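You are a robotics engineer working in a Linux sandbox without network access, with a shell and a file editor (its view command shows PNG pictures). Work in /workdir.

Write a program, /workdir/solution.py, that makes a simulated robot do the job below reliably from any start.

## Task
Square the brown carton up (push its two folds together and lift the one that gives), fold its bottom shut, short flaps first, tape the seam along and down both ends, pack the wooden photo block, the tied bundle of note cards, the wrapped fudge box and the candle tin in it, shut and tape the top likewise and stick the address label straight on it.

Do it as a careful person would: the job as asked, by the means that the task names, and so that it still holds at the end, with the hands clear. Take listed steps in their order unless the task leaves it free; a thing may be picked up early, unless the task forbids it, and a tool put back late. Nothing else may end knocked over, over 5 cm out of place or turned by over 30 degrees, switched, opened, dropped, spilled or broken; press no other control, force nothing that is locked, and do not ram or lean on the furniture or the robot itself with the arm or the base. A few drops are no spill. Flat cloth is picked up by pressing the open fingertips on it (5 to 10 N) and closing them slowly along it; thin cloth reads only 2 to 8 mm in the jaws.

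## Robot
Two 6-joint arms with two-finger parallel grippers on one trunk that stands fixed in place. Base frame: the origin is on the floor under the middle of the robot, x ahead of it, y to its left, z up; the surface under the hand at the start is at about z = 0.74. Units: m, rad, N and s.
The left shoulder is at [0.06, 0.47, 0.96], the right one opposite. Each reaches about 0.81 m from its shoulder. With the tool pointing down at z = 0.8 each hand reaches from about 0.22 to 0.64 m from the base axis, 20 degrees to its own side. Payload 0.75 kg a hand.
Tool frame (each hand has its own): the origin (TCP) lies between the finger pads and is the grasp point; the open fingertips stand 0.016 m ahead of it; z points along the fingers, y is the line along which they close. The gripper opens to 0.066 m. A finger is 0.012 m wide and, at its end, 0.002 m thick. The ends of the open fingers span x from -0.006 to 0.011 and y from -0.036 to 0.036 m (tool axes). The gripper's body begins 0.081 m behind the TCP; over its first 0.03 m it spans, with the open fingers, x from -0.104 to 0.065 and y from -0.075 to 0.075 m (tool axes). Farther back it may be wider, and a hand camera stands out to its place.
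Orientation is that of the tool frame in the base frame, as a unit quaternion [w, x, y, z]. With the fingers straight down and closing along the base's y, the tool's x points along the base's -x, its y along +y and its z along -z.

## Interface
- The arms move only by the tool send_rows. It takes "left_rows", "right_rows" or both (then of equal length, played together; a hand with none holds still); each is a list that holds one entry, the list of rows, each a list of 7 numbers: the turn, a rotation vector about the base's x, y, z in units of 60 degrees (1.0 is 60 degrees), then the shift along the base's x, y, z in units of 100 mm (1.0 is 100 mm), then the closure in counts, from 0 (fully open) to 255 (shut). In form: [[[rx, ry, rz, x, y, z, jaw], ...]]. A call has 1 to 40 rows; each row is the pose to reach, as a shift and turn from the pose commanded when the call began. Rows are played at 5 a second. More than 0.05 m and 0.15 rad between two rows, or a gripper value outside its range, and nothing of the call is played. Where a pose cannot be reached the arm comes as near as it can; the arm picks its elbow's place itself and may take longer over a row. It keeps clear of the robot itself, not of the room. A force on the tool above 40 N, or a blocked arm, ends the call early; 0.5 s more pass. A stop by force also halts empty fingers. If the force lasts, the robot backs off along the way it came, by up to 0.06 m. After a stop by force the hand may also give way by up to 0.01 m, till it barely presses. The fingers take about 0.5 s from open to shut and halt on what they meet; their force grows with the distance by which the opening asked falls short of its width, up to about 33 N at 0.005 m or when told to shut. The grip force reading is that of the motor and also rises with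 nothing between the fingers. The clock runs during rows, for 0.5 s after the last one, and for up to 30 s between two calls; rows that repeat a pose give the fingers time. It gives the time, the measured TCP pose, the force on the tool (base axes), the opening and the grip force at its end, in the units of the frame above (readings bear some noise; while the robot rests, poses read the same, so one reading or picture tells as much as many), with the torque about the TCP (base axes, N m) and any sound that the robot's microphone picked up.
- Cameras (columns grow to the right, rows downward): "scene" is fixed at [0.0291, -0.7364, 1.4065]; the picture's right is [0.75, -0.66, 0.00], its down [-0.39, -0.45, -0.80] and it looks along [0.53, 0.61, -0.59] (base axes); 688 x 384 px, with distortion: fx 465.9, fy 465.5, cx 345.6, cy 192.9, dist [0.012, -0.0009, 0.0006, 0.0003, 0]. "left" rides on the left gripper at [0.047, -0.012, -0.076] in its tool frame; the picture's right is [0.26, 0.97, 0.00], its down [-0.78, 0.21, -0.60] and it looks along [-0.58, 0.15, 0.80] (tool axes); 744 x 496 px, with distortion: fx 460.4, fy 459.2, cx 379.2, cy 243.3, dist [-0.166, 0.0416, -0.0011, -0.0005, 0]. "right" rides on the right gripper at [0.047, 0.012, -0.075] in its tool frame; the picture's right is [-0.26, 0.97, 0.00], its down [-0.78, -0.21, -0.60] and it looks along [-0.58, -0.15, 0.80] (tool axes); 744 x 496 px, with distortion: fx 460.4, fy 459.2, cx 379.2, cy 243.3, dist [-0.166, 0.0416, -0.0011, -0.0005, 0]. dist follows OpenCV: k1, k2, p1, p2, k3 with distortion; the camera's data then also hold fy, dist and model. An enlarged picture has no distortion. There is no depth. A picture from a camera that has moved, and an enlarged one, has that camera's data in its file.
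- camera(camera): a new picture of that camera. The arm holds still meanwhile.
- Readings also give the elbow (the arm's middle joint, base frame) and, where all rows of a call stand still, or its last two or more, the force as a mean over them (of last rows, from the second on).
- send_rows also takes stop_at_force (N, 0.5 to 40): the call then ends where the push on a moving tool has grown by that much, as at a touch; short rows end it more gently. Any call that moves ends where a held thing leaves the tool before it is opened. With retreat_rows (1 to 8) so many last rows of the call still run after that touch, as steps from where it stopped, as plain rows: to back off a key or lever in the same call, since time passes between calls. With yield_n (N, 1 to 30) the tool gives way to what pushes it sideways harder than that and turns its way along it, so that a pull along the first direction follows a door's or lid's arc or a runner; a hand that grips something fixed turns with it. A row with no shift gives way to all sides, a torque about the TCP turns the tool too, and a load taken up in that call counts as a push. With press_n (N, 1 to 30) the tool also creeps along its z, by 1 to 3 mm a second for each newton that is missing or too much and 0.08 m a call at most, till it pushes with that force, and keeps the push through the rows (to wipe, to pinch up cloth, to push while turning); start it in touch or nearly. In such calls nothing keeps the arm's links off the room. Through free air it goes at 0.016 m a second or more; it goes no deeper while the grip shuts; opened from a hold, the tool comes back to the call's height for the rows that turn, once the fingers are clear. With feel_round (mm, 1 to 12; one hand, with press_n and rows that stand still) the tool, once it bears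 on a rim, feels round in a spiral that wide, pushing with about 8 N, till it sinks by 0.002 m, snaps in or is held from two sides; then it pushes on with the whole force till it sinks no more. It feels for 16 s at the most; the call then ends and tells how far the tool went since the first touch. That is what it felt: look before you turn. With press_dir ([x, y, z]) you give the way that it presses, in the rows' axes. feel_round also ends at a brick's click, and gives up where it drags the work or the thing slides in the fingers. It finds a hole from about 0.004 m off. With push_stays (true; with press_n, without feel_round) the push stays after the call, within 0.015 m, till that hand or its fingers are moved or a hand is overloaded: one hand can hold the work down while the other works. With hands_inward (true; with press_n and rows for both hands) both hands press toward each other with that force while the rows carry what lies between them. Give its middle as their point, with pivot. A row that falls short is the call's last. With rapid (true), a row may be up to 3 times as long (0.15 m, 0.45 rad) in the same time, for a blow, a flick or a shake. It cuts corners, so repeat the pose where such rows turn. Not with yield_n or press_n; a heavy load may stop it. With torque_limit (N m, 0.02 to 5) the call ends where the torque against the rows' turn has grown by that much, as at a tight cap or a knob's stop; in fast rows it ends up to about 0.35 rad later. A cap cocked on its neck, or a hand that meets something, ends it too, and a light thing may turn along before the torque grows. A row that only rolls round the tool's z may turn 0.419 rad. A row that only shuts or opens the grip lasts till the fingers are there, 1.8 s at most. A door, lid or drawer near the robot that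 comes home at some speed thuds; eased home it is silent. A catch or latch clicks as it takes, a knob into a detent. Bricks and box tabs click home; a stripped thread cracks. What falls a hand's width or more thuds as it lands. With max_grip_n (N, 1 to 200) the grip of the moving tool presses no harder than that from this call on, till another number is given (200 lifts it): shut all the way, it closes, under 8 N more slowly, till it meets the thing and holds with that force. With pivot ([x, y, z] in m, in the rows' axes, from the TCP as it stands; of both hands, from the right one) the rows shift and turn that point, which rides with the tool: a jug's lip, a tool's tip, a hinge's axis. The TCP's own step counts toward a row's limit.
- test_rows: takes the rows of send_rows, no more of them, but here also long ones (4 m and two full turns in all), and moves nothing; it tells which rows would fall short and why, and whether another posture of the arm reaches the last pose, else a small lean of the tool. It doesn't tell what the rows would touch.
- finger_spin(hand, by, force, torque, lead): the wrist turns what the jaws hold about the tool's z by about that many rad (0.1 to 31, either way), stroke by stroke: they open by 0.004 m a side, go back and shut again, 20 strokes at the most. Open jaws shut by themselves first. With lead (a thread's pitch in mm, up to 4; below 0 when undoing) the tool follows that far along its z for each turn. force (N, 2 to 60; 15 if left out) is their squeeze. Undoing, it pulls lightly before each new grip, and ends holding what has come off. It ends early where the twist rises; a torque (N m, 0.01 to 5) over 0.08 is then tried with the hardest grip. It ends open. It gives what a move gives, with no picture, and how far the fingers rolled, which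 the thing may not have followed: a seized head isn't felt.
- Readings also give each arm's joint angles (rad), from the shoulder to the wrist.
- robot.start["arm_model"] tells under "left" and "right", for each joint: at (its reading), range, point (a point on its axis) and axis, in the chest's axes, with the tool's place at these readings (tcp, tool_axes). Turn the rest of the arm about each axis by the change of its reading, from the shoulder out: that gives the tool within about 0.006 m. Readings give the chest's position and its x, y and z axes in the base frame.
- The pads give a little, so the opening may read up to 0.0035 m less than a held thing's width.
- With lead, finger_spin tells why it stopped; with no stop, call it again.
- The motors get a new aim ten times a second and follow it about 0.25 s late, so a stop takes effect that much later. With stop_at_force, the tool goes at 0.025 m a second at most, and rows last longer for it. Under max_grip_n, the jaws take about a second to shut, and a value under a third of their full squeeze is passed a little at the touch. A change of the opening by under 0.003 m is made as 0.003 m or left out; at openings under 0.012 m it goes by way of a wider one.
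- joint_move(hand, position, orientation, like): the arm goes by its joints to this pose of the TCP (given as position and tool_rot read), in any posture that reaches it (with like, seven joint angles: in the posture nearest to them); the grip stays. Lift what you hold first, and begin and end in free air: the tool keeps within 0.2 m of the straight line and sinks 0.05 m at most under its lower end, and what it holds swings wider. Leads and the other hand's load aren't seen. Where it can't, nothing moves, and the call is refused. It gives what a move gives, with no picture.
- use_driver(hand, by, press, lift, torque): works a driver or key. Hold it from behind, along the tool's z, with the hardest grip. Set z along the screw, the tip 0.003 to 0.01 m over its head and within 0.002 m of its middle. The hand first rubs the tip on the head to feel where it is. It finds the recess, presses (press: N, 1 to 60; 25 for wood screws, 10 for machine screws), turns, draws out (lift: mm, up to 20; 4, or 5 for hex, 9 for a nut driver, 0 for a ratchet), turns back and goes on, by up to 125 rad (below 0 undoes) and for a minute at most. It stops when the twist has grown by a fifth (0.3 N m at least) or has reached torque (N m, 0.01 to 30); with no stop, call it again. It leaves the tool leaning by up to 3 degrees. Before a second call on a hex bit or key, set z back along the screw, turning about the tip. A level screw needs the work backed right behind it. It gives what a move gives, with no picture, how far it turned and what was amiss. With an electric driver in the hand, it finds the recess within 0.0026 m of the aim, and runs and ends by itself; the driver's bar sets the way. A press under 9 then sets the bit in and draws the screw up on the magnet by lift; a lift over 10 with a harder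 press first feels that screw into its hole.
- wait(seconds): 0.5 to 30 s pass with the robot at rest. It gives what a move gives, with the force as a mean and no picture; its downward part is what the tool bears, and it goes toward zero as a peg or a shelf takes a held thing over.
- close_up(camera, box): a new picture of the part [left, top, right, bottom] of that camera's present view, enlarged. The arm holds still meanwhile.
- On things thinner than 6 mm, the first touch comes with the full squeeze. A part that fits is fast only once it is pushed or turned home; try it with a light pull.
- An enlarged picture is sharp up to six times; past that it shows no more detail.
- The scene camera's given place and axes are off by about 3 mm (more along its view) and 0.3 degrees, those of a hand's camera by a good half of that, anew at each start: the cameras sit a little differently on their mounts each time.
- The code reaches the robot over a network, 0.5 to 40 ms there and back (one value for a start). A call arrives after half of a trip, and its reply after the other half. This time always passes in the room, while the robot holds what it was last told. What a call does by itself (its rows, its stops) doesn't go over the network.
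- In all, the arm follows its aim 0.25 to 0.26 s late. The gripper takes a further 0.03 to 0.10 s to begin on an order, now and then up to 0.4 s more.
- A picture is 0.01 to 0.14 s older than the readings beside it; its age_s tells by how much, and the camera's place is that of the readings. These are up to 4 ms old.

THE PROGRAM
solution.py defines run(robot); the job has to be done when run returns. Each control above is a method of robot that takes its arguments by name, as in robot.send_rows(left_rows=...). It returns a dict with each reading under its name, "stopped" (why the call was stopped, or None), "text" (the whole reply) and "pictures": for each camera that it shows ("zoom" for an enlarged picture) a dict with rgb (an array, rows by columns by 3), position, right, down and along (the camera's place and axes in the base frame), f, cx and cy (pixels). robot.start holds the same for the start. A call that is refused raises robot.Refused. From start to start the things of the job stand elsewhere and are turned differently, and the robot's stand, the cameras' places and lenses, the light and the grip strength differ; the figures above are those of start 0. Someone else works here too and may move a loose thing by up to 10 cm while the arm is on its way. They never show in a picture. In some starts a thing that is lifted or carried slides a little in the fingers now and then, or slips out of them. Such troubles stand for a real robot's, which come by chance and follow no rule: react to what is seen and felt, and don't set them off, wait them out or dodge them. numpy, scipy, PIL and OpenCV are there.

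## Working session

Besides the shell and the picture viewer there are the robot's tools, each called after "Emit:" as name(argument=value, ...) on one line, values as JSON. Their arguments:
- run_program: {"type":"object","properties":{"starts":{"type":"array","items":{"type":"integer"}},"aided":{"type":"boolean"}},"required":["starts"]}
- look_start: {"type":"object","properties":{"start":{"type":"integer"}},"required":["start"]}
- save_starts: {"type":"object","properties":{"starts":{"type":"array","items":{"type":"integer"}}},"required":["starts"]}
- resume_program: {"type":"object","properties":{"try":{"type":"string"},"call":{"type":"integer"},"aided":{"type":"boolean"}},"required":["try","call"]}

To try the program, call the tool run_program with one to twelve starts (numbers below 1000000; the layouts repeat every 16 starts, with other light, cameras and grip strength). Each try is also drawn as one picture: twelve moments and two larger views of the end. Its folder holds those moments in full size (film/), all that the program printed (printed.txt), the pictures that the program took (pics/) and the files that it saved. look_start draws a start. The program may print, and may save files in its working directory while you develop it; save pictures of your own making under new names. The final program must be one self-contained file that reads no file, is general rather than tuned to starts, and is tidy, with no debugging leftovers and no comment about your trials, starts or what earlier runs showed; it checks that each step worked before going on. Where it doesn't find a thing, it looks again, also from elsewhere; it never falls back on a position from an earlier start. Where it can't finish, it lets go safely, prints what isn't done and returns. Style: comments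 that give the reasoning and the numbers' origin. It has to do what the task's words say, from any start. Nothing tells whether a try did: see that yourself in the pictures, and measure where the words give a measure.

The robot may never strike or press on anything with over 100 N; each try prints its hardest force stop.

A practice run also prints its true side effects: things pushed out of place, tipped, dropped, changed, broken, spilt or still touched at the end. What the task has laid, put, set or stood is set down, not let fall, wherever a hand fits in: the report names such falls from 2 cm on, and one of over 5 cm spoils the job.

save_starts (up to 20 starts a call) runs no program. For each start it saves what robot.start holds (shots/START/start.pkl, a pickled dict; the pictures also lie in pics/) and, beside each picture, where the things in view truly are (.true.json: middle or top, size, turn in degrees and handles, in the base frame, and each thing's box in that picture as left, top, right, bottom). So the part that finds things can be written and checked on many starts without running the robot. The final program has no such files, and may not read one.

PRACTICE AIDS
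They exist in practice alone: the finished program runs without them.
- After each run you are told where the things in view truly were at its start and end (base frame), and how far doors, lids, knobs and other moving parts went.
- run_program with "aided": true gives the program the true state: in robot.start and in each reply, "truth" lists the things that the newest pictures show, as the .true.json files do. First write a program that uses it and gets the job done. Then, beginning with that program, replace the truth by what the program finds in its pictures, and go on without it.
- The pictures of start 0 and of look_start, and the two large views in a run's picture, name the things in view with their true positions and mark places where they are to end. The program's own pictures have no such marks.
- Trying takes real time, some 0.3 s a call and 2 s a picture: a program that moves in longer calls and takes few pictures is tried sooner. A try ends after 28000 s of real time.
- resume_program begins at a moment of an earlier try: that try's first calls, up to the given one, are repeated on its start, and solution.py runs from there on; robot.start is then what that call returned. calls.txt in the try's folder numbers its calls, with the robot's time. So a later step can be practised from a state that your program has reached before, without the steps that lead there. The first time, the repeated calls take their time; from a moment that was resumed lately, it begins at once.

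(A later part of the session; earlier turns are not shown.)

```bash
cd /workdir && cat src/g_things.py src/i_carry.py
```

```text
def patch(x0, x1, y0, y1, z, n=5, m=5):
    """An even grid of points on a level rectangle."""
    return np.array([(x, y, z) for x in np.linspace(x0, x1, n) for y in np.linspace(y0, y1, m)])


def ring(x, y, radius, z, n=16):
    return np.array([vec(x, y, z) + radius * heading(a) for a in np.arange(n) * 2 * math.pi / n])


def outline(a, b, z, n=6):
    """Points round a level rectangle with the half sizes a and b."""
    return np.array([p for s in (-1, 1) for t in np.linspace(-1, 1, 2 * n + 1)[1::2]
                     for p in ((s * a, t * b, z), (t * a, s * b, z))])


class Thing:
    """Something rigid on the table. `parts` and `spots` are in its own axes, with the origin on the table."""

    def __init__(self, name, parts, spots, yaws, grid, least, details=(), clutter=()):
        self.name, self.parts, self.spots, self.yaws, self.grid = name, parts, spots, yaws, grid
        self.least = least  # the edge support and the colour score from which it counts as seen
        self.details = list(details)  # spots that are worth a test only near the thing
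        self.clutter = list(clutter)  # parts that stand in the way but show no clean edges
        self.place = None  # x, y, yaw; None while it isn't known to lie on the table

    @property
    def T(self):
        return on_table(*self.place)

    @property
    def solids(self):
        return put(self.parts + self.clutter, self.T)

    def check(self, pictures, place, reach=0.006):
        """Whether the pictures show the thing at about this place; if so, its exact place is noted."""
        turn = 0.1 if self.yaws[1] > self.yaws[0] else 1e-4
        fit = Fit(pictures, lambda p: put(self.parts, on_table(*p)), place, (0.01, 0.01, turn), reach)
        return self.accept(fit, colour_match(pictures, self.spots, fit.p[None])[0])

    def accept(self, fit, colour):
        seen = fit.support > self.least[0] and colour > self.least[1]
        if seen:
            self.place = fit.p
        return seen

    def find(self, pictures, low, high):
        """The same for anywhere between two corners."""
        step, turn = self.grid
        place = search(pictures, self.spots, (*low, self.yaws[0]), (*high, self.yaws[1]), (step, step, turn))
        if self.details:
            place = search(pictures, self.spots + self.details, (*place[:2] - 0.02, self.yaws[0]),
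                           (*place[:2] + 0.02, self.yaws[1]), (0.004, 0.004, 9 * DEG))
        return self.check(pictures, place, step / 4)


class Ware(Thing):
    """A thing to pack; its x runs across its narrow side. Without a length it is round."""

    def __init__(self, name, width, length, height, paint, least):
        self.width, self.height, self.round = width, height, length is None
        self.grip_level = height - (0.012 if height < 0.03 else 0.014)
        a, b = width / 2, (length or width) / 2
        self.bay = block(-a - 0.018, a + 0.018, -0.015, 0.015, 0, height)  # with the room that the fingers need
        if self.round:
            part, yaws, details = drum(0, 0, a, 0, height), (0, 0), [("edge", 1, ring(0, 0, a, height))]
            spots = [(paint, 1, ring(0, 0, 0.65 * a, height, 10)), (paint, -0.5, ring(0, 0, a + 0.012, height, 10))]
        else:
            part, yaws = block(-a, a, -b, b, 0, height), (-90 * DEG, 90 * DEG)
            spots = [(paint, 1, patch(-0.6 * a, 0.6 * a, -0.7 * b, 0.7 * b, height, 2, 4)),
                     (paint, -0.5, outline(a + 0.012, b + 0.012, height, 2))]
            details = [("edge", 1.5, outline(a, b, height)), ("edge", -0.7, outline(a + 0.009, b + 0.009, height / 2))]
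        super().__init__(name, [part], spots, yaws, (0.012, 60 * DEG), (0.55, least), details)


def wares():
    """In the order of packing. Only a part of the photo is of one colour."""
    return [Ware("photo block", 0.054, 0.076, 0.024, "photo", 0.04), Ware("note cards", 0.052, 0.074, 0.020, "mint", 0.3),
            Ware("fudge box", 0.050, 0.068, 0.034, "pink", 0.3), Ware("candle tin", 0.052, None, 0.035, "purple", 0.3)]


def flat_carton():
    """Its x runs from the left fold to the right one; the bottom flaps lie toward -y, the robot's side."""
    spots = [("card", 1, np.r_[outline(0.155, 0.105, 0.006, 4), patch(-0.08, 0.08, -0.04, 0.04, 0.006, 2, 2)]),
             ("card", -1, outline(0.185, 0.133, 0.004, 4))]
    parts = [block(-0.171, 0.171, -0.048, 0.048, 0, 0.007), block(-0.169, 0.169, -0.119, 0.119, 0, 0.0069)]
    return Thing("flat carton", parts, spots, (-140 * DEG, -40 * DEG), (0.025, 12 * DEG), (0.3, 0.6))


GUN_AXIS = 0.029  # height of the lying gun's middle plane


def tape_gun():
    """The origin is under the roller, x points from the handle to the roller, y to the side of the tape roll."""
    parts = [block(-0.294, -0.167, 0.021, 0.042, 0.012, 0.046), drum(-0.1055, 0.060, 0.054, 0.005, 0.054),
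             drum(0, 0, 0.012, 0.004, 0.054)]
    spots = [("red", 1, ring(-0.1055, 0.060, 0.025, 0.055, 8)), ("orange", 1, ring(-0.1055, 0.060, 0.046, 0.054, 10)),
             ("red", 1, patch(-0.285, -0.175, 0.028, 0.035, 0.046, 6, 2)),
             ("red", -0.5, patch(-0.285, -0.175, 0.0, 0.063, 0.03, 4, 2))]
    return Thing("tape gun", parts, spots, (-60 * DEG, 60 * DEG), (0.016, 10 * DEG), (0.55, 1.8),
                 clutter=[block(-0.18, 0.0, 0.0, 0.06, 0, 0.054)])


LABEL_LEVEL = 0.075


def address_label():
    """The label on its feeder; x runs along it, from the end that stands out."""
    z = LABEL_LEVEL
    rim = np.r_[patch(-0.01, 0.075, -0.049, 0.049, z, 5, 2), patch(0.072, 0.072, -0.03, 0.03, z, 1, 4)]
    inner = patch(-0.045, 0.045, -0.03, 0.03, z, 5, 3)
    spots = [("light", 1, inner), ("light", -1, rim), ("slate", 1, rim), ("slate", -0.5, inner)]
    details = [("edge", 1, outline(0.057, 0.038, z)), ("light", 1, outline(0.054, 0.035, z))]
    return Thing("address label", [block(-0.057, 0.057, -0.038, 0.038, z - 0.0004, z)], spots, (-60 * DEG, 60 * DEG),
                 (0.012, 12 * DEG), (0.52, 0.6), details, [block(-0.034, 0.086, -0.06, 0.06, 0, z - 0.001)])


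def straight_edge(pictures, low, high, span, across):
    """Find a long straight edge at the table's level that crosses the axis `across` (0 or 1) between low and high.

    Gives where it crosses, in the middle of the span.
    """
    places, along = np.arange(low, high, 0.002), np.linspace(*span, 14)
    slopes = np.arange(-4, 4.1, 0.5) * DEG
    points = np.zeros((len(slopes), len(places), len(along), 3)) + TABLE
    points[..., across] = places[:, None] + slopes[:, None, None] * (along - along.mean())
    points[..., 1 - across] = along
    step, count = 0, 0
    for picture in pictures:
        (a, seen_a), (b, seen_b) = (picture.pixels(points + s * 0.003 * np.eye(3)[across]) for s in (-1, 1))
        seen = seen_a & seen_b & (sample(picture.paint("card"), b if across == 0 else a) < 0.3)
        step = step + np.clip(sample(picture.light, b) - sample(picture.light, a), -0.25, 0.25) * seen
        count = count + seen
    score = step.sum(2) / (count.sum(2) + 10) * (1 if across == 0 else -1)
    return places[np.unravel_index(score.argmax(), score.shape)[1]], score.max() / 0.25


CARD = 0.0035  # the card's thickness
LONG, WIDE = 0.1 + CARD / 2, 0.07 + CARD / 2  # from the box's middle to the middle planes of its walls
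FLAP = 0.07
FOOT = block(-LONG, LONG, -WIDE, WIDE, 0, 0.01)
RIM_BOTTOM_UP, RIM_UPRIGHT = 0.167, 0.098  # height of the long flaps' creases; the short ones' lie 4 mm lower


class Box:
    """The squared carton, standing. Its x runs along the seam, toward the robot's right."""

    name = "box"

    def __init__(self, place, rim, flaps=(0, 0, 0, 0)):
        self.place, self.rim = vec(*place), rim
        self.corner = 90 * DEG  # angle from the long walls to the short ones
        self.flaps = vec(*flaps) * DEG  # inward angles of the upper flaps at -x, +x (short) and -y, +y (long)

    @property
    def T(self):
        return on_table(*self.place)

    @property
    def top(self):
        return self.rim + CARD / 2

    @property
    def state(self):
        return np.r_[self.place, self.corner, self.flaps]

    @property
    def parts(self):
        return self.model(np.r_[0, 0, 0, self.state[3:]], 0)

    @property
    def solids(self):
        return self.model(self.state)

    def model(self, p, level=TABLE):
        """The four walls, then their flaps."""
        u, v = X * LONG, heading(p[3]) * WIDE
        walls, flaps = [], []
        for middle, along, hinge, angle in zip((-u, u, -v, v), (-v, v, u, -u), self.rim - vec(4, 4, 0, 0) / 1e3, p[4:]):
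            F = pose((p[0], p[1], level), rot_z(p[2])) @ pose(middle + Z * hinge, rot_z(math.atan2(along[1], along[0])))
            half = np.linalg.norm(along)
            walls.append(block(-half, half, -CARD / 2, CARD / 2, -hinge, 0).moved(F))
            flaps.append(block(CARD - half, half - CARD, -CARD / 2, CARD / 2, 0, FLAP).moved(F @ pose(R=rot_x(-angle))))
        return walls + flaps

    def find(self, pictures, within, loose=()):
        """Whether the box shows up to `within` from where it is thought to be; if so, its state is noted.

        The flaps in `loose` may be 40 degrees off.
        """
        spread = np.r_[0.01, 0.01, 0.1, 0.1, [0.15 if k in loose else 0.05 for k in range(4)]]
        spots = [("card", 1, np.concatenate([part.grown(-0.004).skin(0.05)[::2] for part in self.parts]))]
        span = vec(within, within, 0.15 + 3 * within)
        place = search(pictures, spots, self.place - span, self.place + span, (0.014, 0.014, 0.12))
        fits = [Fit(pictures, self.model, np.r_[p, self.state[3:]], spread, 0.008) for p in (self.place, place)]
        state = max(fits, key=lambda fit: fit.support).p
        for k in loose:
            tries = [np.r_[state[:4 + k], self.flaps[k] + a, state[5 + k:]] for a in np.arange(-40, 41, 4) * DEG]
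            state = max(tries, key=lambda p: edge_support(pictures, self.model(p), 0.0025, [4 + k]))
        fits.append(Fit(pictures, self.model, state, spread, 0.004))
        return self.accept(max(fits, key=lambda fit: fit.support))

    def accept(self, fit):
        if fit.support > 0.45:
            self.place, self.corner, self.flaps = fit.p[:3], fit.p[3], fit.p[4:]
        return fit.support > 0.45


PEEK = pose((0.045, 0, -0.1))  # from a grasp to where the camera sees the thing clear of the fingers


def grasps(ware):
    """Pairs (cost, tool pose in the ware's axes) for taking it across its narrow side, by its upper part."""
    return [(abs(lean) / 100 + abs(side) / 25, at_tip(Z * ware.grip_level, R))
            for turn in range(0, 360, 30 if ware.round else 180) for lean in range(-24, 25, 8) for side in (-7, 0, 7)
            for R in [rot_z(turn * DEG) @ aim(-Z, X) @ rot_y(lean * DEG) @ rot_x(side * DEG)]]


def grasp_merit(bench, arm, ware, T):
    """The fingers must keep off what is to stay in place, but may brush a loose neighbour."""
    sweep = Sweep(Hand(arm, P, ware.width + 0.012) for P in (T, shifted(T, 0.035 * Z), T @ PEEK))
    loose = bench.solids(t for t in bench.wares + [bench.flat] if t is not ware)
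    merit = sweep.merit(bench.fixtures() + bench.solids([bench.box]), 0.012)
    return merit if merit <= 0 else min(merit, (clearance(sweep.points, loose) + 0.003) / 0.01)


def holds_on(bench, ware):
    """Each arm's best few ways to take a ware where it lies: pairs (cost, (arm, grasp))."""
    holds = []
    for arm in bench.arms:
        rated = [(cost, grasp_merit(bench, arm, ware, ware.T @ G), G) for cost, G in grasps(ware)]
        holds += sorted(((cost + 1 - merit, (arm, G)) for cost, merit, G in rated if merit > 0), key=lambda p: p[0])[:10]
    return holds


def pick_up(bench, arm, ware, G):
    bench.park(bench.other(arm))
    bench.travel(arm, ware.T @ G @ PEEK, jaw=OPEN)
    bench.confirm(ware, bench.picture(arm, ware))
    T = ware.T @ G
    bench.go(arm, shifted(T, 0.03 * Z), jaw=ware.width + 0.012)
    bench.settle(arm)
    bench.go(arm, T, step=0.01)
    if arm.lag[2] < 0.005:
        bench.grip(arm, SHUT, max_grip_n=12)  # 5 times the heaviest ware's need, and too little to dent a box
    if not -0.006 < arm.width - ware.width < 0.004:
        bench.grip(arm, ware.width + 0.012)
        bench.shift(arm, 0.05 * Z)
        raise Failed(f"the fingers miss the {ware.name}")
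    bench.hold(arm, ware, G, 0.08)
    bench.shift(arm, 0.03 * Z, step=0.015)


def put_down(bench, arm, T):
    """Lower the held ware to the tool pose T, let go and rise."""
    ware = arm.thing
    bench.go(arm, shifted(T, 0.012 * Z), step=0.015)
    bench.settle(arm)
    bench.go(arm, T, step=0.005)
    bench.check_grip(arm)
    if arm.lag[2] > 0.01:
        raise Failed(f"the {ware.name} comes down on something")
    bench.release(arm, ware.width + 0.008)
    bench.shift(arm, 0.035 * Z, step=0.012)


def move_ware(bench, ware, places, use=lambda place: 1):
    """Take a ware to the best of the pairs (cost, place); use(place) tells how well a place serves."""
    options = [(a + b, (*hold, place)) for a, hold in holds_on(bench, ware) for b, place in places]

    def merit(option):
        arm, G, place = option
        value = grasp_merit(bench, arm, ware, on_table(*place) @ G)
        return value if value <= 0 else min(value, use(place))

    arm, G, place = choose(options, merit, f"moving the {ware.name}")
    pick_up(bench, arm, ware, G)
    T = on_table(*place) @ G
    bench.travel(arm, shifted(T, 0.03 * Z))
    put_down(bench, arm, T)


def free_places(bench, ware, busy, cost):
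    """The best places, by cost(places), for a ware: on the table, off the points `busy` and with room for fingers."""
    places = np.stack(np.meshgrid(np.arange(bench.front + 0.03, 0.62, 0.012), np.arange(-0.3, bench.edge - 0.03, 0.012),
                                  np.arange(0, 180, 45) * DEG), -1).reshape(-1, 3)
    body, bays = (spread_out(part.skin(0.02), places) for part in (ware.parts[0], ware.bay))

    def room(points, solids):
        flat = points.reshape(-1, 3)
        return np.min([solid.distance(flat) for solid in solids], axis=0).reshape(len(places), -1).min(1)

    def off(points):
        return cKDTree(np.r_[points[:, :2], [[9, 9]]]).query(body[..., :2])[0].min(1)

    others = [other for other in bench.wares if other is not ware and other.place is not None]
    loose = bench.solids(others + [bench.flat, bench.box])
    inside = np.minimum(body[..., 0].min(1) - bench.front, bench.edge - body[..., 1].max(1))
    free = (inside > 0.008) & (off(busy) > 0.016) & (room(body, loose) > 0.008) & (room(body, bench.fixtures()) > 0.02)
    hemmed = room(body, [other.bay.moved(other.T) for other in others] + TRUNK) < 0
    costs = cost(places) + 0.3 * (off(bench.wanted) < 0.02) + 0.3 * (room(bays, loose) < 0) + 0.3 * hemmed
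    best = np.flatnonzero(free)[np.argsort(costs[free])]
    # Neighbouring places are alike, so beyond the first few only every fifth is kept.
    return [(costs[i], places[i]) for i in np.r_[best[:20], best[20:300:5]]]


def move_aside(bench, ware, busy):
    """Off the points `busy`, and to the left where there is room."""
    if clearance(busy, ware.solids) < 0.01:
        move_ware(bench, ware, free_places(bench, ware, busy, lambda p: 0.5 * (bench.edge - p[:, 1])))


def clear_table(bench):
    """The wares are easiest to get at while the carton lies flat, so they go now where no step will meet them."""
    for ware in sorted(bench.wares, key=lambda ware: -ware.place[1]):
        with contextlib.suppress(NoRoom):
            bench.attempt(move_aside, ware, bench.wanted)


def make_room(bench, sweep):
    """Move the wares that are in the way of a step aside."""
    for _ in range(10):
        blocking = [ware for ware in bench.wares if ware.place is not None and clearance(sweep.low, ware.solids) < 0.01]
        if not blocking:
            return
        costs = {ware: min([cost for cost, _ in holds_on(bench, ware)], default=9) for ware in blocking}
        bench.attempt(move_aside, min(blocking, key=lambda ware: costs[ware] - 3 * ware.place[1]), sweep.low)
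    raise Failed("the wares stay in the way")


def plan_shove(bench, thing, place, holds):
    """Plan to slide a thing to a place with one of the holds: pairs (cost, hands in the thing's axes).

    Gives the hands and the stations on the way, and clears that way.
    """
    A, B = thing.T, on_table(*place)
    aside = [shifted(A, d) for d in (0.04 * Y, -0.04 * Y, -0.04 * X)]
    vias = [[], [pose(B[:3, 3], A[:3, :3])], [pose(A[:3, 3], B[:3, :3])]] + [[via] for via in aside]

    def sweep(option):
        hands, stations = option
        way = [A] + [F for a, b in zip([A] + stations, stations) for F in line(a, b, 0.03, 0.15)]
        return Sweep((hand._replace(T=F @ hand.T) for F in way for hand in hands),
                     (part.moved(F) for F in way[1:] for part in thing.parts))

    fixtures = [solid.grown(-0.004) for solid in bench.fixtures()]  # the carton may lie right beside them at first
    options = [(cost + 0.05 * len(via), (hands, via + [B])) for cost, hands in holds for via in vias]
    option = choose(options, lambda option: sweep(option).merit(fixtures, 0.015), f"moving the {thing.name}")
    make_room(bench, sweep(option))
    return option


def shove(bench, thing, hands, stations):
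    """The hands have hold of the thing; slide it through the stations."""
    way = [F for a, b in zip([thing.T] + stations, stations) for F in line(a, b, 0.012, 0.06)]
    bench.play({hand.arm: [F @ hand.T for F in way] for hand in hands})
    bench.settle(*(hand.arm for hand in hands), within=0.004, tries=1)
    thing.place = place_of(way[-1])


def is_at(thing, place):
    distance, angle = gap(thing.T, on_table(*place))
    return distance < 0.012 and angle < 5 * DEG
```

```bash
cd /workdir && cat src/h_bench.py
```

```text
GAP = 0.025  # what a travelling arm keeps clear: for the tracking error, cut corners and the models' roughness
EASE = 0.15  # rad from the joint limits; the command lies up to 0.1 rad beyond the pose under a push
TRUNK = [block(-0.23, 0.18, -0.62, 0.62, 0.6, 0.82), block(-0.25, -0.12, -0.06, 0.06, 0, 1.6)]  # the arms' deck, the mast

Hand = collections.namedtuple("Hand", "arm T width flip", defaults=(SHUT, False))


def gate(flip):
    """Joint angles high up, ahead of the shoulder, at which the wrist can change the way it is bent."""
    return vec(0, -0.4, 1.7, 0, -0.35 if flip else 0.35, 0)


class Sweep:
    """The room that a step takes with these hands and solids, and how well the arms reach their poses."""

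    def __init__(self, hands, solids=()):
        self.hands, self.solids = list(hands), list(solids)

    def __add__(self, other):
        return Sweep(self.hands + other.hands, self.solids + other.solids)

    def points(self):
        return np.concatenate([h.arm.skin(h.arm.chain.ik(h.T, h.flip), h.width) for h in self.hands] +
                              [solid.skin(0.025) for solid in self.solids])

    @property
    def low(self):
        """The points at which a ware would be in the way; the tallest is 0.035 m high."""
        return self.points[self.points[:, 2] < TABLE + 0.047]

    def merit(self, solids, gap=GAP, ease=EASE):
        """1 with reach and room to spare, below 0 without."""
        merit = 1.0
        for h in self.hands:
            merit = min(merit, h.arm.ease(h.T, h.flip) / ease)
            if merit < 0:
                return merit
        return min(merit, clearance(self.points, solids, gap) / gap)


def choose(options, merit, what):
    """Of the pairs (cost, option), the option whose merit exceeds its cost by most."""
    best, top = None, -math.inf
    for cost, option in sorted(options, key=lambda pair: pair[0]):
        if 1 - cost <= top:
            break
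        value = merit(option)
        if value > 0 and value - cost > top:
            best, top = option, value - cost
    if best is None:
        raise NoRoom(f"there is no room or reach for {what}")
    return best


def shortest_way(arm, nodes, clear):
    """From the first of the joint angles `nodes` to the second. Only the legs of the best way so far are tested."""
    places = np.array([arm.chain.fk(q)[:3, 3] for q in nodes])
    cost = 0.1 + joint_gap(nodes[:, None], nodes) + 3 * np.linalg.norm(places[:, None] - places, axis=2)
    passed = set()
    for _ in range(600):
        toward = shortest_path(cost, indices=1, return_predecessors=True)[1]
        if toward[0] < 0:
            break
        way = [0]
        while way[-1] != 1:
            way.append(toward[way[-1]])
        for leg in zip(way, way[1:]):
            if leg not in passed and not all(map(clear, joint_line(*nodes[list(leg)], 0.06))):
                cost[leg] = cost[leg[::-1]] = math.inf
                break
            passed.add(leg)
        else:
            return nodes[way[1:]]


class Bench(Rig):
    """The robot with what it knows of the table."""

    def __init__(self, robot):
        super().__init__(robot)
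        self.wares, self.flat, self.gun, self.label = wares(), flat_carton(), tape_gun(), address_label()
        self.box = None
        self.front = self.edge = None  # x of the table's front edge, y of its left one
        self.table, self.backdrop = block(0.2, 1.2, -1.3, 0.5, 0.5, TABLE), []
        self.grey = {}  # the table's colour in each hand's camera
        self.spots = {}  # where the carton is to be for each step
        self.wanted = np.zeros((0, 3))  # low points that later steps will sweep

    def other(self, arm):
        return self.right if arm is self.left else self.left

    def solids(self, things):
        return [solid for thing in things if thing and thing.place is not None for solid in thing.solids]

    def fixtures(self, *but):
        """What has to stay where it is."""
        return TRUNK + self.backdrop + self.solids(t for t in (self.gun, self.label) if t not in but)

    def things(self, *but):
        """All that stands on the table."""
        return self.fixtures(*but) + self.solids(t for t in self.wares + [self.flat, self.box] if t not in but)

    def room(self, arm):
        return self.things() + [self.table] + self.other(arm).solids

    def route(self, arm, start, end):
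        """Joint angles, from start (left out) to end, between which straight joint moves keep clear of the room."""
        solids, width = self.room(arm), max(arm.jaw, round(arm.width, 3))
        ends = [(arm.chain.fk(q), clearance(arm.skin(q, width), solids, GAP)) for q in (start, end)]

        def clear(q):
            # Where an end lies nearer than GAP to something, the way has only to gain room from there.
            p = arm.chain.fk(q)[:3, 3]
            need = min(GAP, *(room + gain * np.linalg.norm(p - T[:3, 3]) for T, room in ends)) - 0.003
            return clearance(arm.skin(q, width), solids, GAP) >= need

        vias = [arm.chain.ik(PARK[arm.side]), gate(start[4] < 0)]
        for gain, turns in ((0.15, [0]), (0.08, [90, 180, 270]), (0.03, [45, 135, 225, 315])):
            for q, (T, _) in zip((start, end), ends):
                back = unit((arm.chain.shoulder - T[:3, 3]) * vec(1, 1, 0))
                ways = [far * rot_z(turn * DEG) @ back for turn in turns for far in (0.025, 0.08)]
                if turns == [0]:
                    ways += [0 * Z, -0.06 * T[:3, 2]]
                    vias += [q - vec(0, lift, 0, 0, 0, 0) for lift in (0.2, 0.5)]
                vias += [arm.chain.ik(shifted(T, Z * up + way), q[4] < 0) for up in (0.01, 0.04, 0.1, 0.2) for way in ways]
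            nodes = [start, end] + [q for q in vias if arm.chain.margin(q) > 0.05 and q[4] * start[4] > 0 and clear(q)]
            way = shortest_way(arm, np.array(nodes), clear)
            if way is not None:
                return way
        raise NoRoom(f"the {arm.side} arm finds no free way")

    def travel(self, arm, T, flip=False, jaw=None):
        """Through free air to the pose T."""
        end = arm.chain.ik(T, flip)
        if end is None:
            raise Failed(f"the {arm.side} arm can't reach {np.round(T[:3, 3], 3)}")
        if flip != arm.flip:
            self.travel(arm, arm.chain.fk(gate(arm.flip)), arm.flip)
            self.jump(arm, gate(flip))
        for q in self.route(arm, arm.q_goal, end):
            self.swing(arm, arm.chain.fk(q))
        if jaw is not None and jaw != arm.jaw:
            self.grip(arm, jaw)

    def park(self, *arms):
        for arm in arms or self.arms:
            if gap(arm.goal, PARK[arm.side])[0] > 0.01:
                self.travel(arm, PARK[arm.side], jaw=OPEN)

    def picture(self, arm, subject):
        """A picture from where the hand is, with all that may hide the subject."""
        return Picture(self.look(arm), self.grey[arm.side], self.other(arm).solids + self.things(subject)[len(TRUNK):])

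    def view(self, arms, subject, target, way, distance):
        """A picture of the target from about this direction and distance, by the arm that does it best."""
        spokes = aim(way, X + Y)
        options = [(off / 90 + abs(far - 1) + abs(roll) / 900 + 0.2 * k, (arm, eye, roll * DEG))
                   for k, arm in enumerate(arms) for far in (1, 0.85, 1.2) for roll in range(-120, 121, 40)
                   for off in (0, 12, 25, 40) for turn in range(0, 360 if off else 1, 45)
                   for eye in [target + far * distance * spokes @ rot_z(turn * DEG) @ rot_y(off * DEG) @ Z]]
        rooms = {arm: self.room(arm) for arm in arms}
        near = target + ring(0, 0, 0.2 * distance, 0, 8)

        def merit(option):
            arm, eye, roll = option
            hidden = np.any([solid.hides(eye, near) for solid in self.other(arm).solids], axis=0).mean()
            return Sweep([Hand(arm, eye_pose(arm, eye, target, roll), OPEN)]).merit(rooms[arm], 0.035) - hidden

        arm, eye, roll = choose(options, merit, f"a look at the {subject.name}")
        self.travel(arm, eye_pose(arm, eye, target, roll), jaw=OPEN)
        return self.picture(arm, subject)

    def nearer_first(self, point):
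        return sorted((arm for arm in self.arms if not arm.thing),
                      key=lambda arm: np.linalg.norm(point - arm.chain.shoulder))

    def seek(self, thing):
        """Look for a thing that isn't where it was, from one new place after another."""
        middle, pictures = apply(thing.T, thing.parts[0].T[:3, 3]), []
        for k, aside in enumerate([(0, 0), (0, 0.1), (0, -0.1), (0.08, 0), (-0.08, 0)]):
            target = middle + vec(*aside, 0)
            pictures.append(self.view(self.nearer_first(target), thing, target, vec(-0.3, 3 * aside[1], 1), 0.36))
            reach = 0.14 + 0.04 * k
            if thing.find(pictures, thing.place[:2] - reach, thing.place[:2] + reach):
                return
        raise Failed(f"the {thing.name} can't be found")

    def confirm(self, thing, *pictures):
        """Take the thing's exact place from the pictures. If it has moved, find it and have the step begin anew."""
        before = thing.T
        if not thing.check(pictures, thing.place):
            if not thing.find(pictures, thing.place[:2] - 0.05, thing.place[:2] + 0.05):
                self.seek(thing)
            raise Moved(f"the {thing.name} keeps moving")
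        if gap(before, thing.T)[0] > 0.012:
            raise Moved(f"the {thing.name} keeps moving")

    def see_box(self, within=0.02, loose=(), arms=None):
        """Fit the box to a picture from either side, and to more if these don't show it."""
        box, pictures = self.box, []
        middle = apply(box.T, Z * box.rim)
        for k, way in enumerate([(-0.5, -0.5, 1), (-0.4, 0.6, 1), (-0.8, 0, 1), (0, 0, 1)]):
            able = arms or self.nearer_first(middle + 2 * Y * way[1])
            pictures.append(self.view(able, box, middle, vec(*way), 0.36 if k < 2 else 0.42))
            if k and box.find(pictures, within if k == 1 else 0.12, loose):
                return pictures
        raise Failed("the box can't be made out")

    def feel(self, arm, way, most=0.03):
        """Go on in small steps until the fingers meet something: the tool then stays 3 mm behind its goal."""
        free = arm.lag @ way
        for _ in range(round(most / 0.0025)):
            self.shift(arm, 0.0025 * way)
            if free - arm.lag @ way > 0.003:
                return
        raise Failed(f"the {arm.side} hand doesn't meet what it feels for")

    def hold(self, arm, thing, grasp, load):
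        """From now on the thing rides with the hand."""
        arm.carry(thing, grasp, load)
        arm.held_width, thing.place = arm.width, None

    def check_grip(self, arm):
        if arm.width < arm.held_width - 0.008:
            raise Failed(f"the {arm.thing.name} has slipped from the fingers")

    def release(self, arm, jaw):
        arm.thing.place = place_of(arm.goal @ inv(arm.grasp))
        arm.carry()
        self.grip(arm, jaw, max_grip_n=200)

    def attempt(self, action, *args, tries=3):
        """Do an action that begins with a look, and do it again if it goes wrong."""
        while True:
            try:
                return action(self, *args)
            except Failed as why:
                tries -= 0.4 if isinstance(why, Moved) else 1
                if tries <= 0 or isinstance(why, NoRoom):
                    raise
                self.recover(why)

    def recover(self, why):
        """Stop pushing, and make sure that the commanded poses are known again."""
        for arm in self.arms:
            arm.push, arm.push_at = np.zeros(3), vec(0, 0, TIP)
        self.regain()


# Camera places as for the calibration, in a row over the table.
SURVEY_EYES = {"left": [(0.36, 0.33, 1.17, 0), (0.36, 0.2, 1.17, 0), (0.36, 0.07, 1.17, 0)],
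               "right": [(0.36, -0.12, 1.2, 0), (0.36, -0.3, 1.2, 10), (0.36, -0.48, 1.2, -20), (0.36, -0.64, 1.2, 0)]}


def survey(bench):
    """Calibrate the arms and find the table and all the things."""
    slanted, steep = calibrate(bench), []
    for moved in ((0, 0, 0, 0), (-0.04, 0, -0.05, 20), (0.04, 0, -0.08, -20)):
        eyes = {side: np.add(places, moved) for side, places in SURVEY_EYES.items()}
        steep += tour(bench, eyes, lambda eye: vec(eye[0] + 0.05, eye[1], TABLE))
        bench.grey = {arm.side: table_grey([view for view in steep if view.arm is arm]) for arm in bench.arms}
        above, aside = ([Picture(view, bench.grey[view.arm.side]) for view in views] for views in (steep, slanted))
        missing = find_things(bench, above, above + aside)
        if not missing:
            return
    raise Failed(f"the {missing} can't be found")


def find_things(bench, above, around):
    """Returns the name of something that the pictures don't show, if there is any."""
    front, clear = straight_edge(above, 0.18, 0.36, (-0.55, 0.12), 0)
    edge, also = straight_edge(around, 0.05, 0.55, (front + 0.02, front + 0.35), 1)
    back, too = straight_edge(around, front + 0.3, front + 0.5, (edge - 0.68, edge - 0.38), 0)
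    if min(clear, also, too) < 0.2:
        return "table's edge"
    # The leaflet, 0.42 m wide, stands on the line `back` and leans away by 36 degrees. Other things stand behind it.
    leaflet = block(-0.012, 0.03, -0.25, 0.25, 0, 0.33).moved(pose((back, edge - 0.525, TABLE), rot_y(36 * DEG)))
    bench.front, bench.edge = front, edge
    bench.backdrop = [leaflet, block(back + 0.06, 1.2, -1.3, 0.6, TABLE, TABLE + 0.2)]
    areas = [(ware, above, (front, -0.25), (back, edge)) for ware in bench.wares]
    areas += [(bench.flat, above, (front + 0.05, -0.45), (back - 0.08, 0.05)),
              (bench.gun, above, (front + 0.22, -0.85), (back + 0.08, -0.28)),
              (bench.label, around, (front + 0.22, -0.2), (back + 0.04, edge - 0.05))]
    missing = [thing.name for thing, *area in areas if thing.place is None and not thing.find(*area)]
    return missing and missing[0]


def touch_table(bench):
    """The cameras leave the height open by some 4 mm; each hand feels the table to settle it."""
    for arm in bench.arms:
        side = 1 if arm is bench.left else -1
        options = [(abs(x - 0.38) + abs(y - side * 0.1) + lean / 100, hand_at((x, y, TABLE), 0, side * lean, closing))
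                   for x in np.arange(bench.front + 0.03, 0.55, 0.02) for y in np.arange(-0.6, bench.edge - 0.03, 0.02)
                   for lean in (0, 12) for closing in (Y, side * X)]
        T = choose(options, lambda T: Sweep([Hand(arm, T)]).merit(bench.things()), "feeling the table")
        bench.travel(arm, shifted(T, 0.05 * Z), jaw=SHUT)
        bench.go(arm, shifted(T, 0.013 * Z), step=0.012)
        bench.feel(arm, -Z)
        arm.chain.shoulder[2] += TABLE - arm.tip[2]
        arm.goal = arm.chain.fk(arm.q_goal)
        bench.shift(arm, 0.06 * Z)
        bench.park(arm)
```

```bash
cd /workdir && cat src/j_carton.py
```

```text
PUSH_LINE = -0.02  # the folds are pushed here, a little toward the bottom flaps, so that the hands end high enough
HOOK = vec(0, -OPEN / 2, TIP)  # the open right hand works with this fingertip


def at_left_fold(x, z):
    return hand_at((x, PUSH_LINE, z), -30, 0, -X)


def at_right_fold(x, z):
    """The lean lifts the other finger 19 mm, clear of the carton."""
    return hand_at((x, PUSH_LINE, z), 17, 0, -X) @ pose((0, OPEN / 2, 0))


def diagonal(corner):
    """The distance between the two folds when the walls meet at this angle (degrees)."""
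    return math.sqrt(0.2 ** 2 + 0.14 ** 2 + 2 * 0.2 * 0.14 * math.cos(corner * DEG))


def by_the_folds(stance, extra=0.005):
    """Both tool poses that hold the open carton between the fingertips, by its two folds.

    A stance is: the corner's angle; the middle's x, y, z; the diagonal's yaw and slope; the roll about it; how far
    each hand leans off it within the carton's section; how far both lean along the folds. Angles are in degrees.
    """
    corner, x, y, z, *angles = stance
    yaw, slope, roll, lean_left, lean_right, rise = np.multiply(angles, DEG)
    M = pose((x, y, z), rot_z(yaw) @ rot_y(-slope) @ rot_x(-roll))
    half = (diagonal(corner) + extra) / 2
    left, right = (M @ at_tip(side * half * X, rot_y(-side * lean) @ rot_z(-side * rise) @ aim(-side * X, side * Z))
                   for side, lean in ((-1, lean_left), (1, lean_right)))
    return left, right @ pose((0, OPEN / 2, 0))


def standing_up(spot):
    """The stances from just off the table to standing on its top flaps, and the one that bends the corners."""
    x, y, yaw = spot[0], spot[1] + 0.02, spot[3] / DEG
    low = TABLE + 0.118 - PUSH_LINE
    return [vec(*s) for s in ((65, x, y, TABLE + 0.1, -90, 0, 0, 50, 45, 0), (65, x, y, TABLE + 0.19, -90, 0, 20, 15, 15, 0),
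                              (65, x, y, TABLE + 0.19, -90, 0, 90, 0, 0, 8), (70, x, y, low, yaw, 0, 90, 0, 0, 8),
                              (133, x, y, low, yaw, 0, 90, 0, 0, 8))]


def box_in_stance(stance):
    box = Box((0, 0, 0), RIM_BOTTOM_UP)
    box.corner = stance[0] * DEG
    to_fold = LONG * X + WIDE * heading(box.corner)
    box.place = vec(stance[1], stance[2], stance[4] * DEG - math.atan2(to_fold[1], to_fold[0]))
    return box


def squaring_sweep(bench, spot):
    F, stances = on_table(*spot[:3]), standing_up(spot)
    pairs = [(F @ at_left_fold(-0.184, 0), F @ at_right_fold(0.184, 0)), (F @ at_left_fold(-0.17, 0), F @ at_right_fold(0.11, 0.115))]
    pairs += [by_the_folds(a + (b - a) * s) for a, b in zip(stances, stances[1:]) for s in (0, 0.5, 1)]
    hands = [hand for left, right in pairs for hand in (Hand(bench.left, left), Hand(bench.right, right, OPEN))]
    return Sweep(hands, put(bench.flat.parts, F) + bench.solids(map(box_in_stance, stances[-2:])))


def choose_flat_spot(bench):
    """x, y and yaw of the flat carton, and the yaw of its diagonal once it stands."""
    options = [(2 * abs(x - bench.front - 0.13) + (y + 0.3) + abs(turn) / 200 + abs(yaw + 75) / 300, (x, y, (turn - 90) * DEG, yaw * DEG))
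               for x in bench.front + vec(0.11, 0.13, 0.15, 0.17) for y in np.arange(-0.3, -0.04, 0.02)
               for turn in (-10, 0, 10) for yaw in (-85, -75, -65)]
    return choose(options, lambda spot: squaring_sweep(bench, spot).merit(bench.fixtures()), "squaring the carton")


def see_flat(bench):
    middle = bench.flat.T[:3, 3]
    bench.confirm(bench.flat, bench.view([bench.right], bench.flat, middle, vec(-0.25, -0.1, 1), 0.38))


def drag_flat(bench):
    """Press the open fingertips on the flat carton and draw it to where both hands get at its folds."""
    flat, arm, place = bench.flat, bench.right, bench.spots["flat"][:3]
    if not is_at(flat, place):
        holds = [(lean / 100, [Hand(arm, hand_at((0, 0, 0.006), 0, -lean, closing), OPEN)])
                 for lean in (0, 10, 20) for closing in (X, -X)]
        (hand,), stations = plan_shove(bench, flat, place, holds)
        bench.park(bench.left)
        see_flat(bench)
        bench.travel(arm, shifted(flat.T @ hand.T, 0.04 * Z), jaw=OPEN)
        arm.push = -10 * Z
        bench.go(arm, flat.T @ hand.T, step=0.01)
        shove(bench, flat, [hand], stations)
        arm.push = np.zeros(3)
        bench.shift(arm, 0.05 * Z)
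    see_flat(bench)
    if not is_at(flat, place):
        raise Failed("the flat carton doesn't follow the fingers")


def lift_fold(bench):
    """Push the folds together. The right one gives: it is led up along its arc till the walls stand at 55 degrees."""
    left, right, F = bench.left, bench.right, bench.flat.T
    bench.travel(left, F @ at_left_fold(-0.182, 0.06), jaw=SHUT)
    bench.travel(right, F @ at_right_fold(0.182, 0.06), jaw=OPEN)
    bench.both(F @ at_left_fold(-0.182, 0.001), F @ at_right_fold(0.182, 0.005), step=0.01)
    # Only a push on the upper of the two layers lifts the fold, so the height is felt right here.
    bench.feel(right, -Z)
    level = apply(right.pose, HOOK)[2] - TABLE + 0.0078
    bench.go(right, F @ at_right_fold(0.182, level + 0.008), step=0.008)
    bench.go(right, F @ at_right_fold(0.182, level), step=0.008)
    bench.settle(right, within=0.0005)
    bench.both(F @ at_left_fold(-0.172, 0.001), F @ at_right_fold(0.168, level), step=0.004)
    right.push_at = HOOK
    left.push, right.push = F[:3, :3] @ vec(22, 0, -2), F[:3, :3] @ vec(-22, 0, 0)
    bench.both(left.goal, right.goal)
    crease = apply(inv(F), left.tip)[0] + 0.2015  # between the long wall, which stays down, and the one that rises
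    for start, end, force in ((2, 10, 22), (10, 20, 14), (20, 35, 8), (35, 55, 3)):
        middle = (start + end) / 2 * DEG
        right.push = -force * F[:3, :3] @ vec(math.cos(middle), 0, math.sin(middle))
        left.push = F[:3, :3] @ vec(force * math.cos(middle), 0, -2)
        arc = [F @ at_right_fold(crease + 0.138 * math.cos(a), CARD + 0.138 * math.sin(a))
               for a in np.linspace(start, end, (end - start) // 3 + 1)[1:] * DEG]
        bench.play({left: [left.goal], right: arc})
    left.push = right.push = np.zeros(3)


def change_stance(bench, a, b, extra):
    pairs = [by_the_folds(a + (b - a) * s, extra) for s in np.linspace(0, 1, 15)[1:]]
    bench.play(dict(zip(bench.arms, zip(*pairs))))


def square_up(bench):
    """Open the carton, stand it bottom up and bend its corners so far that they spring back to square."""
    left, right, spot = bench.left, bench.right, bench.spots["flat"]
    make_room(bench, squaring_sweep(bench, spot))
    bench.attempt(drag_flat)
    lift_fold(bench)
    a, b = left.tip, apply(right.pose, HOOK)
    way, extra = unit(b - a), np.linalg.norm(b - a) - diagonal(55)
    slope = math.asin(way[2]) / DEG
    stances = [vec(55, *(a + b) / 2, math.atan2(way[1], way[0]) / DEG, slope, 0, 60 + slope, 73 - slope, 0)]
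    stances += standing_up(spot)
    for a, b in zip(stances, stances[1:]):
        change_stance(bench, a, b, extra)
    bench.call("wait", seconds=6)
    change_stance(bench, stances[-1], stances[-2], extra)
    bench.both(shifted(left.goal, 0.15 * Z), shifted(right.goal, 0.15 * Z))
    right.push_at = vec(0, 0, TIP)
    bench.flat.place, bench.box = None, box_in_stance(np.r_[92, stances[-1][1:]])
    bench.see_box(0.04)


def pull_box(bench, place):
    """Pinch the right short flap, which stands up, and slide the box to a place."""
    box, arm = bench.box, bench.right
    if not is_at(box, place):
        holds = [(abs(lean - 10) / 100, [Hand(arm, hand_at((LONG, 0, box.rim + 0.036), 0, -lean, closing), 0.04)])
                 for lean in (0, 10, 20) for closing in (X, -X)]
        (hand,), stations = plan_shove(bench, box, place, holds)
        bench.park(bench.left)
        bench.travel(arm, shifted(box.T @ hand.T, 0.06 * Z), jaw=0.04)
        bench.go(arm, box.T @ hand.T, step=0.015)
        bench.grip(arm, SHUT, max_grip_n=200)
        if 0.0007 < arm.width < 0.007:
            shove(bench, box, [hand], stations)
        bench.grip(arm, 0.03)
        bench.shift(arm, 0.06 * Z)
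        bench.see_box()
    if not is_at(box, place):
        raise Failed("the box doesn't follow the fingers")


def beside_flap(crease, rim, angle, out, off):
    """How far from the box's middle and how high a point lies that is `out` along a flap and `off` outside it."""
    a = angle * DEG
    return crease - out * math.sin(a) + off * math.cos(a), rim + out * math.cos(a) + off * math.sin(a)


def on_short_flap(rim, side, angle):
    """The hands stand upright in the end, with just room for both; the camera is kept off the long flap."""
    x, z = beside_flap(0.098, rim - 0.004, angle, np.interp(angle, (0, 90, 140), (0.05, 0.042, 0.04)), 0.006)
    return hand_at((side * x, 0.015, z), side * np.interp(angle, (0, 90, 130, 150), (40, 30, 16, 8)), -6, -X)


def on_long_flap(rim, side, angle):
    """The left hand has the far flap. A flap that is spread wide is taken by its edge, with the finger's flank."""
    y, z = beside_flap(0.069, rim, angle, np.interp(angle, (-70, -25), (0.062, 0.055)), np.interp(angle, (-70, -25), (0.018, 0.006)))
    return hand_at((side * np.interp(angle, (50, 90), (0, 0.008)), -side * y, z), side * 35, -side * 33, side * Y)


def in_long_flap(rim, side, angle):
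    y, z = beside_flap(0.069, rim, angle, 0.052, -0.006)
    return hand_at((0, -side * y, z), side * np.interp(angle, (-90, 0), (10, 24)), side * np.interp(angle, (-90, 0), (-10, 0)), -side * Y)


def flap_sweep(bench, box, on_flap, angles):
    hands = [Hand(arm, box.T @ on_flap(box.rim, side, a)) for a in angles for arm, side in zip(bench.arms, (-1, 1))]
    return Sweep(hands, box.solids + [FOOT.moved(box.T)])


def turn_flaps(bench, on_flap, outward, start, stages, back):
    """Both hands turn two facing flaps at once, so that the box stays put, and hold them till the creases yield.

    `outward` points to the right hand's flap; the stages are (angle, push) pairs.
    """
    B, rim, sides = bench.box.T, bench.box.rim, dict(zip(bench.arms, (-1, 1)))

    def arc(a, b, push):
        for arm, side in sides.items():
            arm.push = -push * B[:3, :3] @ (side * outward * math.cos(b * DEG) + Z * math.sin(b * DEG))
        angles = np.linspace(a, b, int(abs(b - a) / 8) + 2)[1:]
        bench.play({arm: [B @ on_flap(rim, side, angle) for angle in angles] for arm, side in sides.items()})

    def above(arm, angle):
        return B @ shifted(on_flap(rim, sides[arm], angle), vec(0.025 * sides[arm], 0, 0.06))

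    for arm in sides:
        bench.travel(arm, above(arm, start), jaw=SHUT)
    bench.both(*(B @ on_flap(rim, side, start) for side in sides.values()), step=0.015)
    for end, push in stages:
        if (end - start) * push > 0:
            arc(start, end, push)
            start = end
    bench.call("wait", seconds=6)
    arc(start, back, 0)
    bench.both(*(above(arm, back) for arm in sides))


def fold_short_flaps(bench):
    """A crease keeps about 0.6 of the angle at which it was held, so the flaps are pushed well into the box."""
    box = bench.box
    turn_flaps(bench, on_short_flap, X, box.flaps[:2].min() / DEG - 18, ((25, 3), (60, 5), (130, 6), (155, 6)), 60)
    box.flaps[:2] = 89 * DEG
    bench.see_box(loose=(0, 1))
    if box.flaps[:2].min() < 84 * DEG:
        raise Failed("the short flaps spring back")


def fold_long_flaps(bench):
    """These can't go past flat, so they come back to about 50 degrees: far enough to be pressed shut from above."""
    box = bench.box
    turn_flaps(bench, on_long_flap, -Y, box.flaps[2:].min() / DEG - 15, ((-25, 2), (25, 3), (60, 6), (90, 6)), 30)
    box.flaps[2:] = 50 * DEG
    bench.see_box(loose=(2, 3))
    if box.flaps[2:].min() < 38 * DEG:
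        raise Failed("the long flaps spring back")


def spread_long_flaps(bench):
    """The hand's camera and bracket need the room when it reaches to the box's floor."""
    box = bench.box
    turn_flaps(bench, in_long_flap, -Y, box.flaps[2:].max() / DEG + 12, ((-25, -2), (-60, -4), (-105, -5)), -30)
    box.flaps[2:] = -60 * DEG
    bench.see_box(loose=(2, 3))
    if box.flaps[2:].max() > -50 * DEG:
        raise Failed("the long flaps don't stay open")


def at_end_wall(side, tilt, camera, off=0.0):
    """An open hand end-on against an end wall, in axes whose origin lies between the two hands."""
    way = -vec(side * math.cos(tilt * DEG), 0, math.sin(tilt * DEG))
    return at_tip(side * (LONG + CARD / 2 + off) * X, aim(way, camera * side * Y))


def clamp_ends(bench, hands, push):
    """Bring both hands to the end walls; `hands` are in the box's axes."""
    B = bench.box.T
    for hand, side in zip(hands, (-1, 1)):
        bench.travel(hand.arm, B @ shifted(hand.T, vec(0.035 * side, 0, 0.04)), jaw=OPEN)
    for off, step in ((0.03, 0.025), (0.004, 0.01)):
        bench.both(*(B @ shifted(hand.T, off * side * X) for hand, side in zip(hands, (-1, 1))), step=step)
    bench.left.push, bench.right.push = push * B[:3, 0], -push * B[:3, 0]
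    bench.both(*(B @ hand.T for hand in hands), step=0.002)


def let_go_of_ends(bench):
    along = bench.box.T[:3, 0]
    bench.left.push = bench.right.push = np.zeros(3)
    for d, step in ((0.002 * along, 0.002), (0.033 * along, 0.012)):
        bench.both(shifted(bench.left.goal, -d), shifted(bench.right.goal, d), step=step)
    bench.both(*(shifted(arm.goal, 0.06 * Z) for arm in bench.arms))


def end_holds(bench, box):
    """Pairs (cost, hands) for holding the shut box just under its top, with the hands steep enough to pass over things."""
    return [((60 - tilt) / 100, [Hand(arm, shifted(at_end_wall(side, tilt, camera), (box.top - 0.024) * Z), OPEN)
                                 for arm, side, camera in zip(bench.arms, (-1, 1), cameras)])
            for tilt in (60, 48) for cameras in itertools.product((-1, 1), repeat=2)]


def slide_box(bench, place):
    """Slide the shut box between both hands."""
    box = bench.box
    if not is_at(box, place):
        hands, stations = plan_shove(bench, box, place, end_holds(bench, box))
        clamp_ends(bench, hands, 3)
        shove(bench, box, hands, stations)
        let_go_of_ends(bench)
        bench.see_box()
    if not is_at(box, place):
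        raise Failed("the box doesn't follow the hands")


# Turning over: the hands' height, the roll about the line between them, and their tilt, which keeps the brackets
# and then the cameras off the table. The box's corners swing 0.127 m from that line.
TURNING = [(0.105, 0, 8), (0.145, 0, 5), (0.145, 90, 0), (0.145, 180, -5), (0.08, 180, -8), (0.064, 180, -8)]


def turning_hands(place, height, roll, tilt):
    M = on_table(*place, height) @ pose(R=rot_x(roll * DEG))
    return [M @ at_end_wall(side, tilt, 1) for side in (-1, 1)]


def turning_sweep(bench, place):
    B, hands = on_table(*place), []
    for stage in TURNING + [(0.145, 45, 3), (0.145, 135, -3)]:
        for arm, side, T in zip(bench.arms, (-1, 1), turning_hands(place, *stage)):
            hands += [Hand(arm, shifted(T, off * side * B[:3, 0]), OPEN) for off in (0, 0.035)]
    return Sweep(hands, [block(-LONG, LONG, -WIDE - 0.015, WIDE + 0.015, 0, 0.06).moved(B),
                         block(-LONG, LONG, -0.127, 0.127, 0.06, 0.23).moved(B)])


def turn_over(bench):
    """Take the box between both hands by its end walls, roll it half a turn and set it on its taped bottom."""
    bench.attempt(slide_box, bench.spots["turn"])
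    box = bench.box
    make_room(bench, turning_sweep(bench, box.place))
    clamp_ends(bench, [Hand(arm, inv(box.T) @ T) for arm, T in zip(bench.arms, turning_hands(box.place, *TURNING[0]))], 8)
    for a, b in zip(TURNING, TURNING[1:]):
        stages = np.linspace(a, b, 15 if a[1] != b[1] else 7)[1:]
        bench.play(dict(zip(bench.arms, zip(*(turning_hands(box.place, *stage) for stage in stages)))))
    bench.box = Box(box.place, RIM_UPRIGHT)
    let_go_of_ends(bench)
    bench.see_box(loose=range(4))
```

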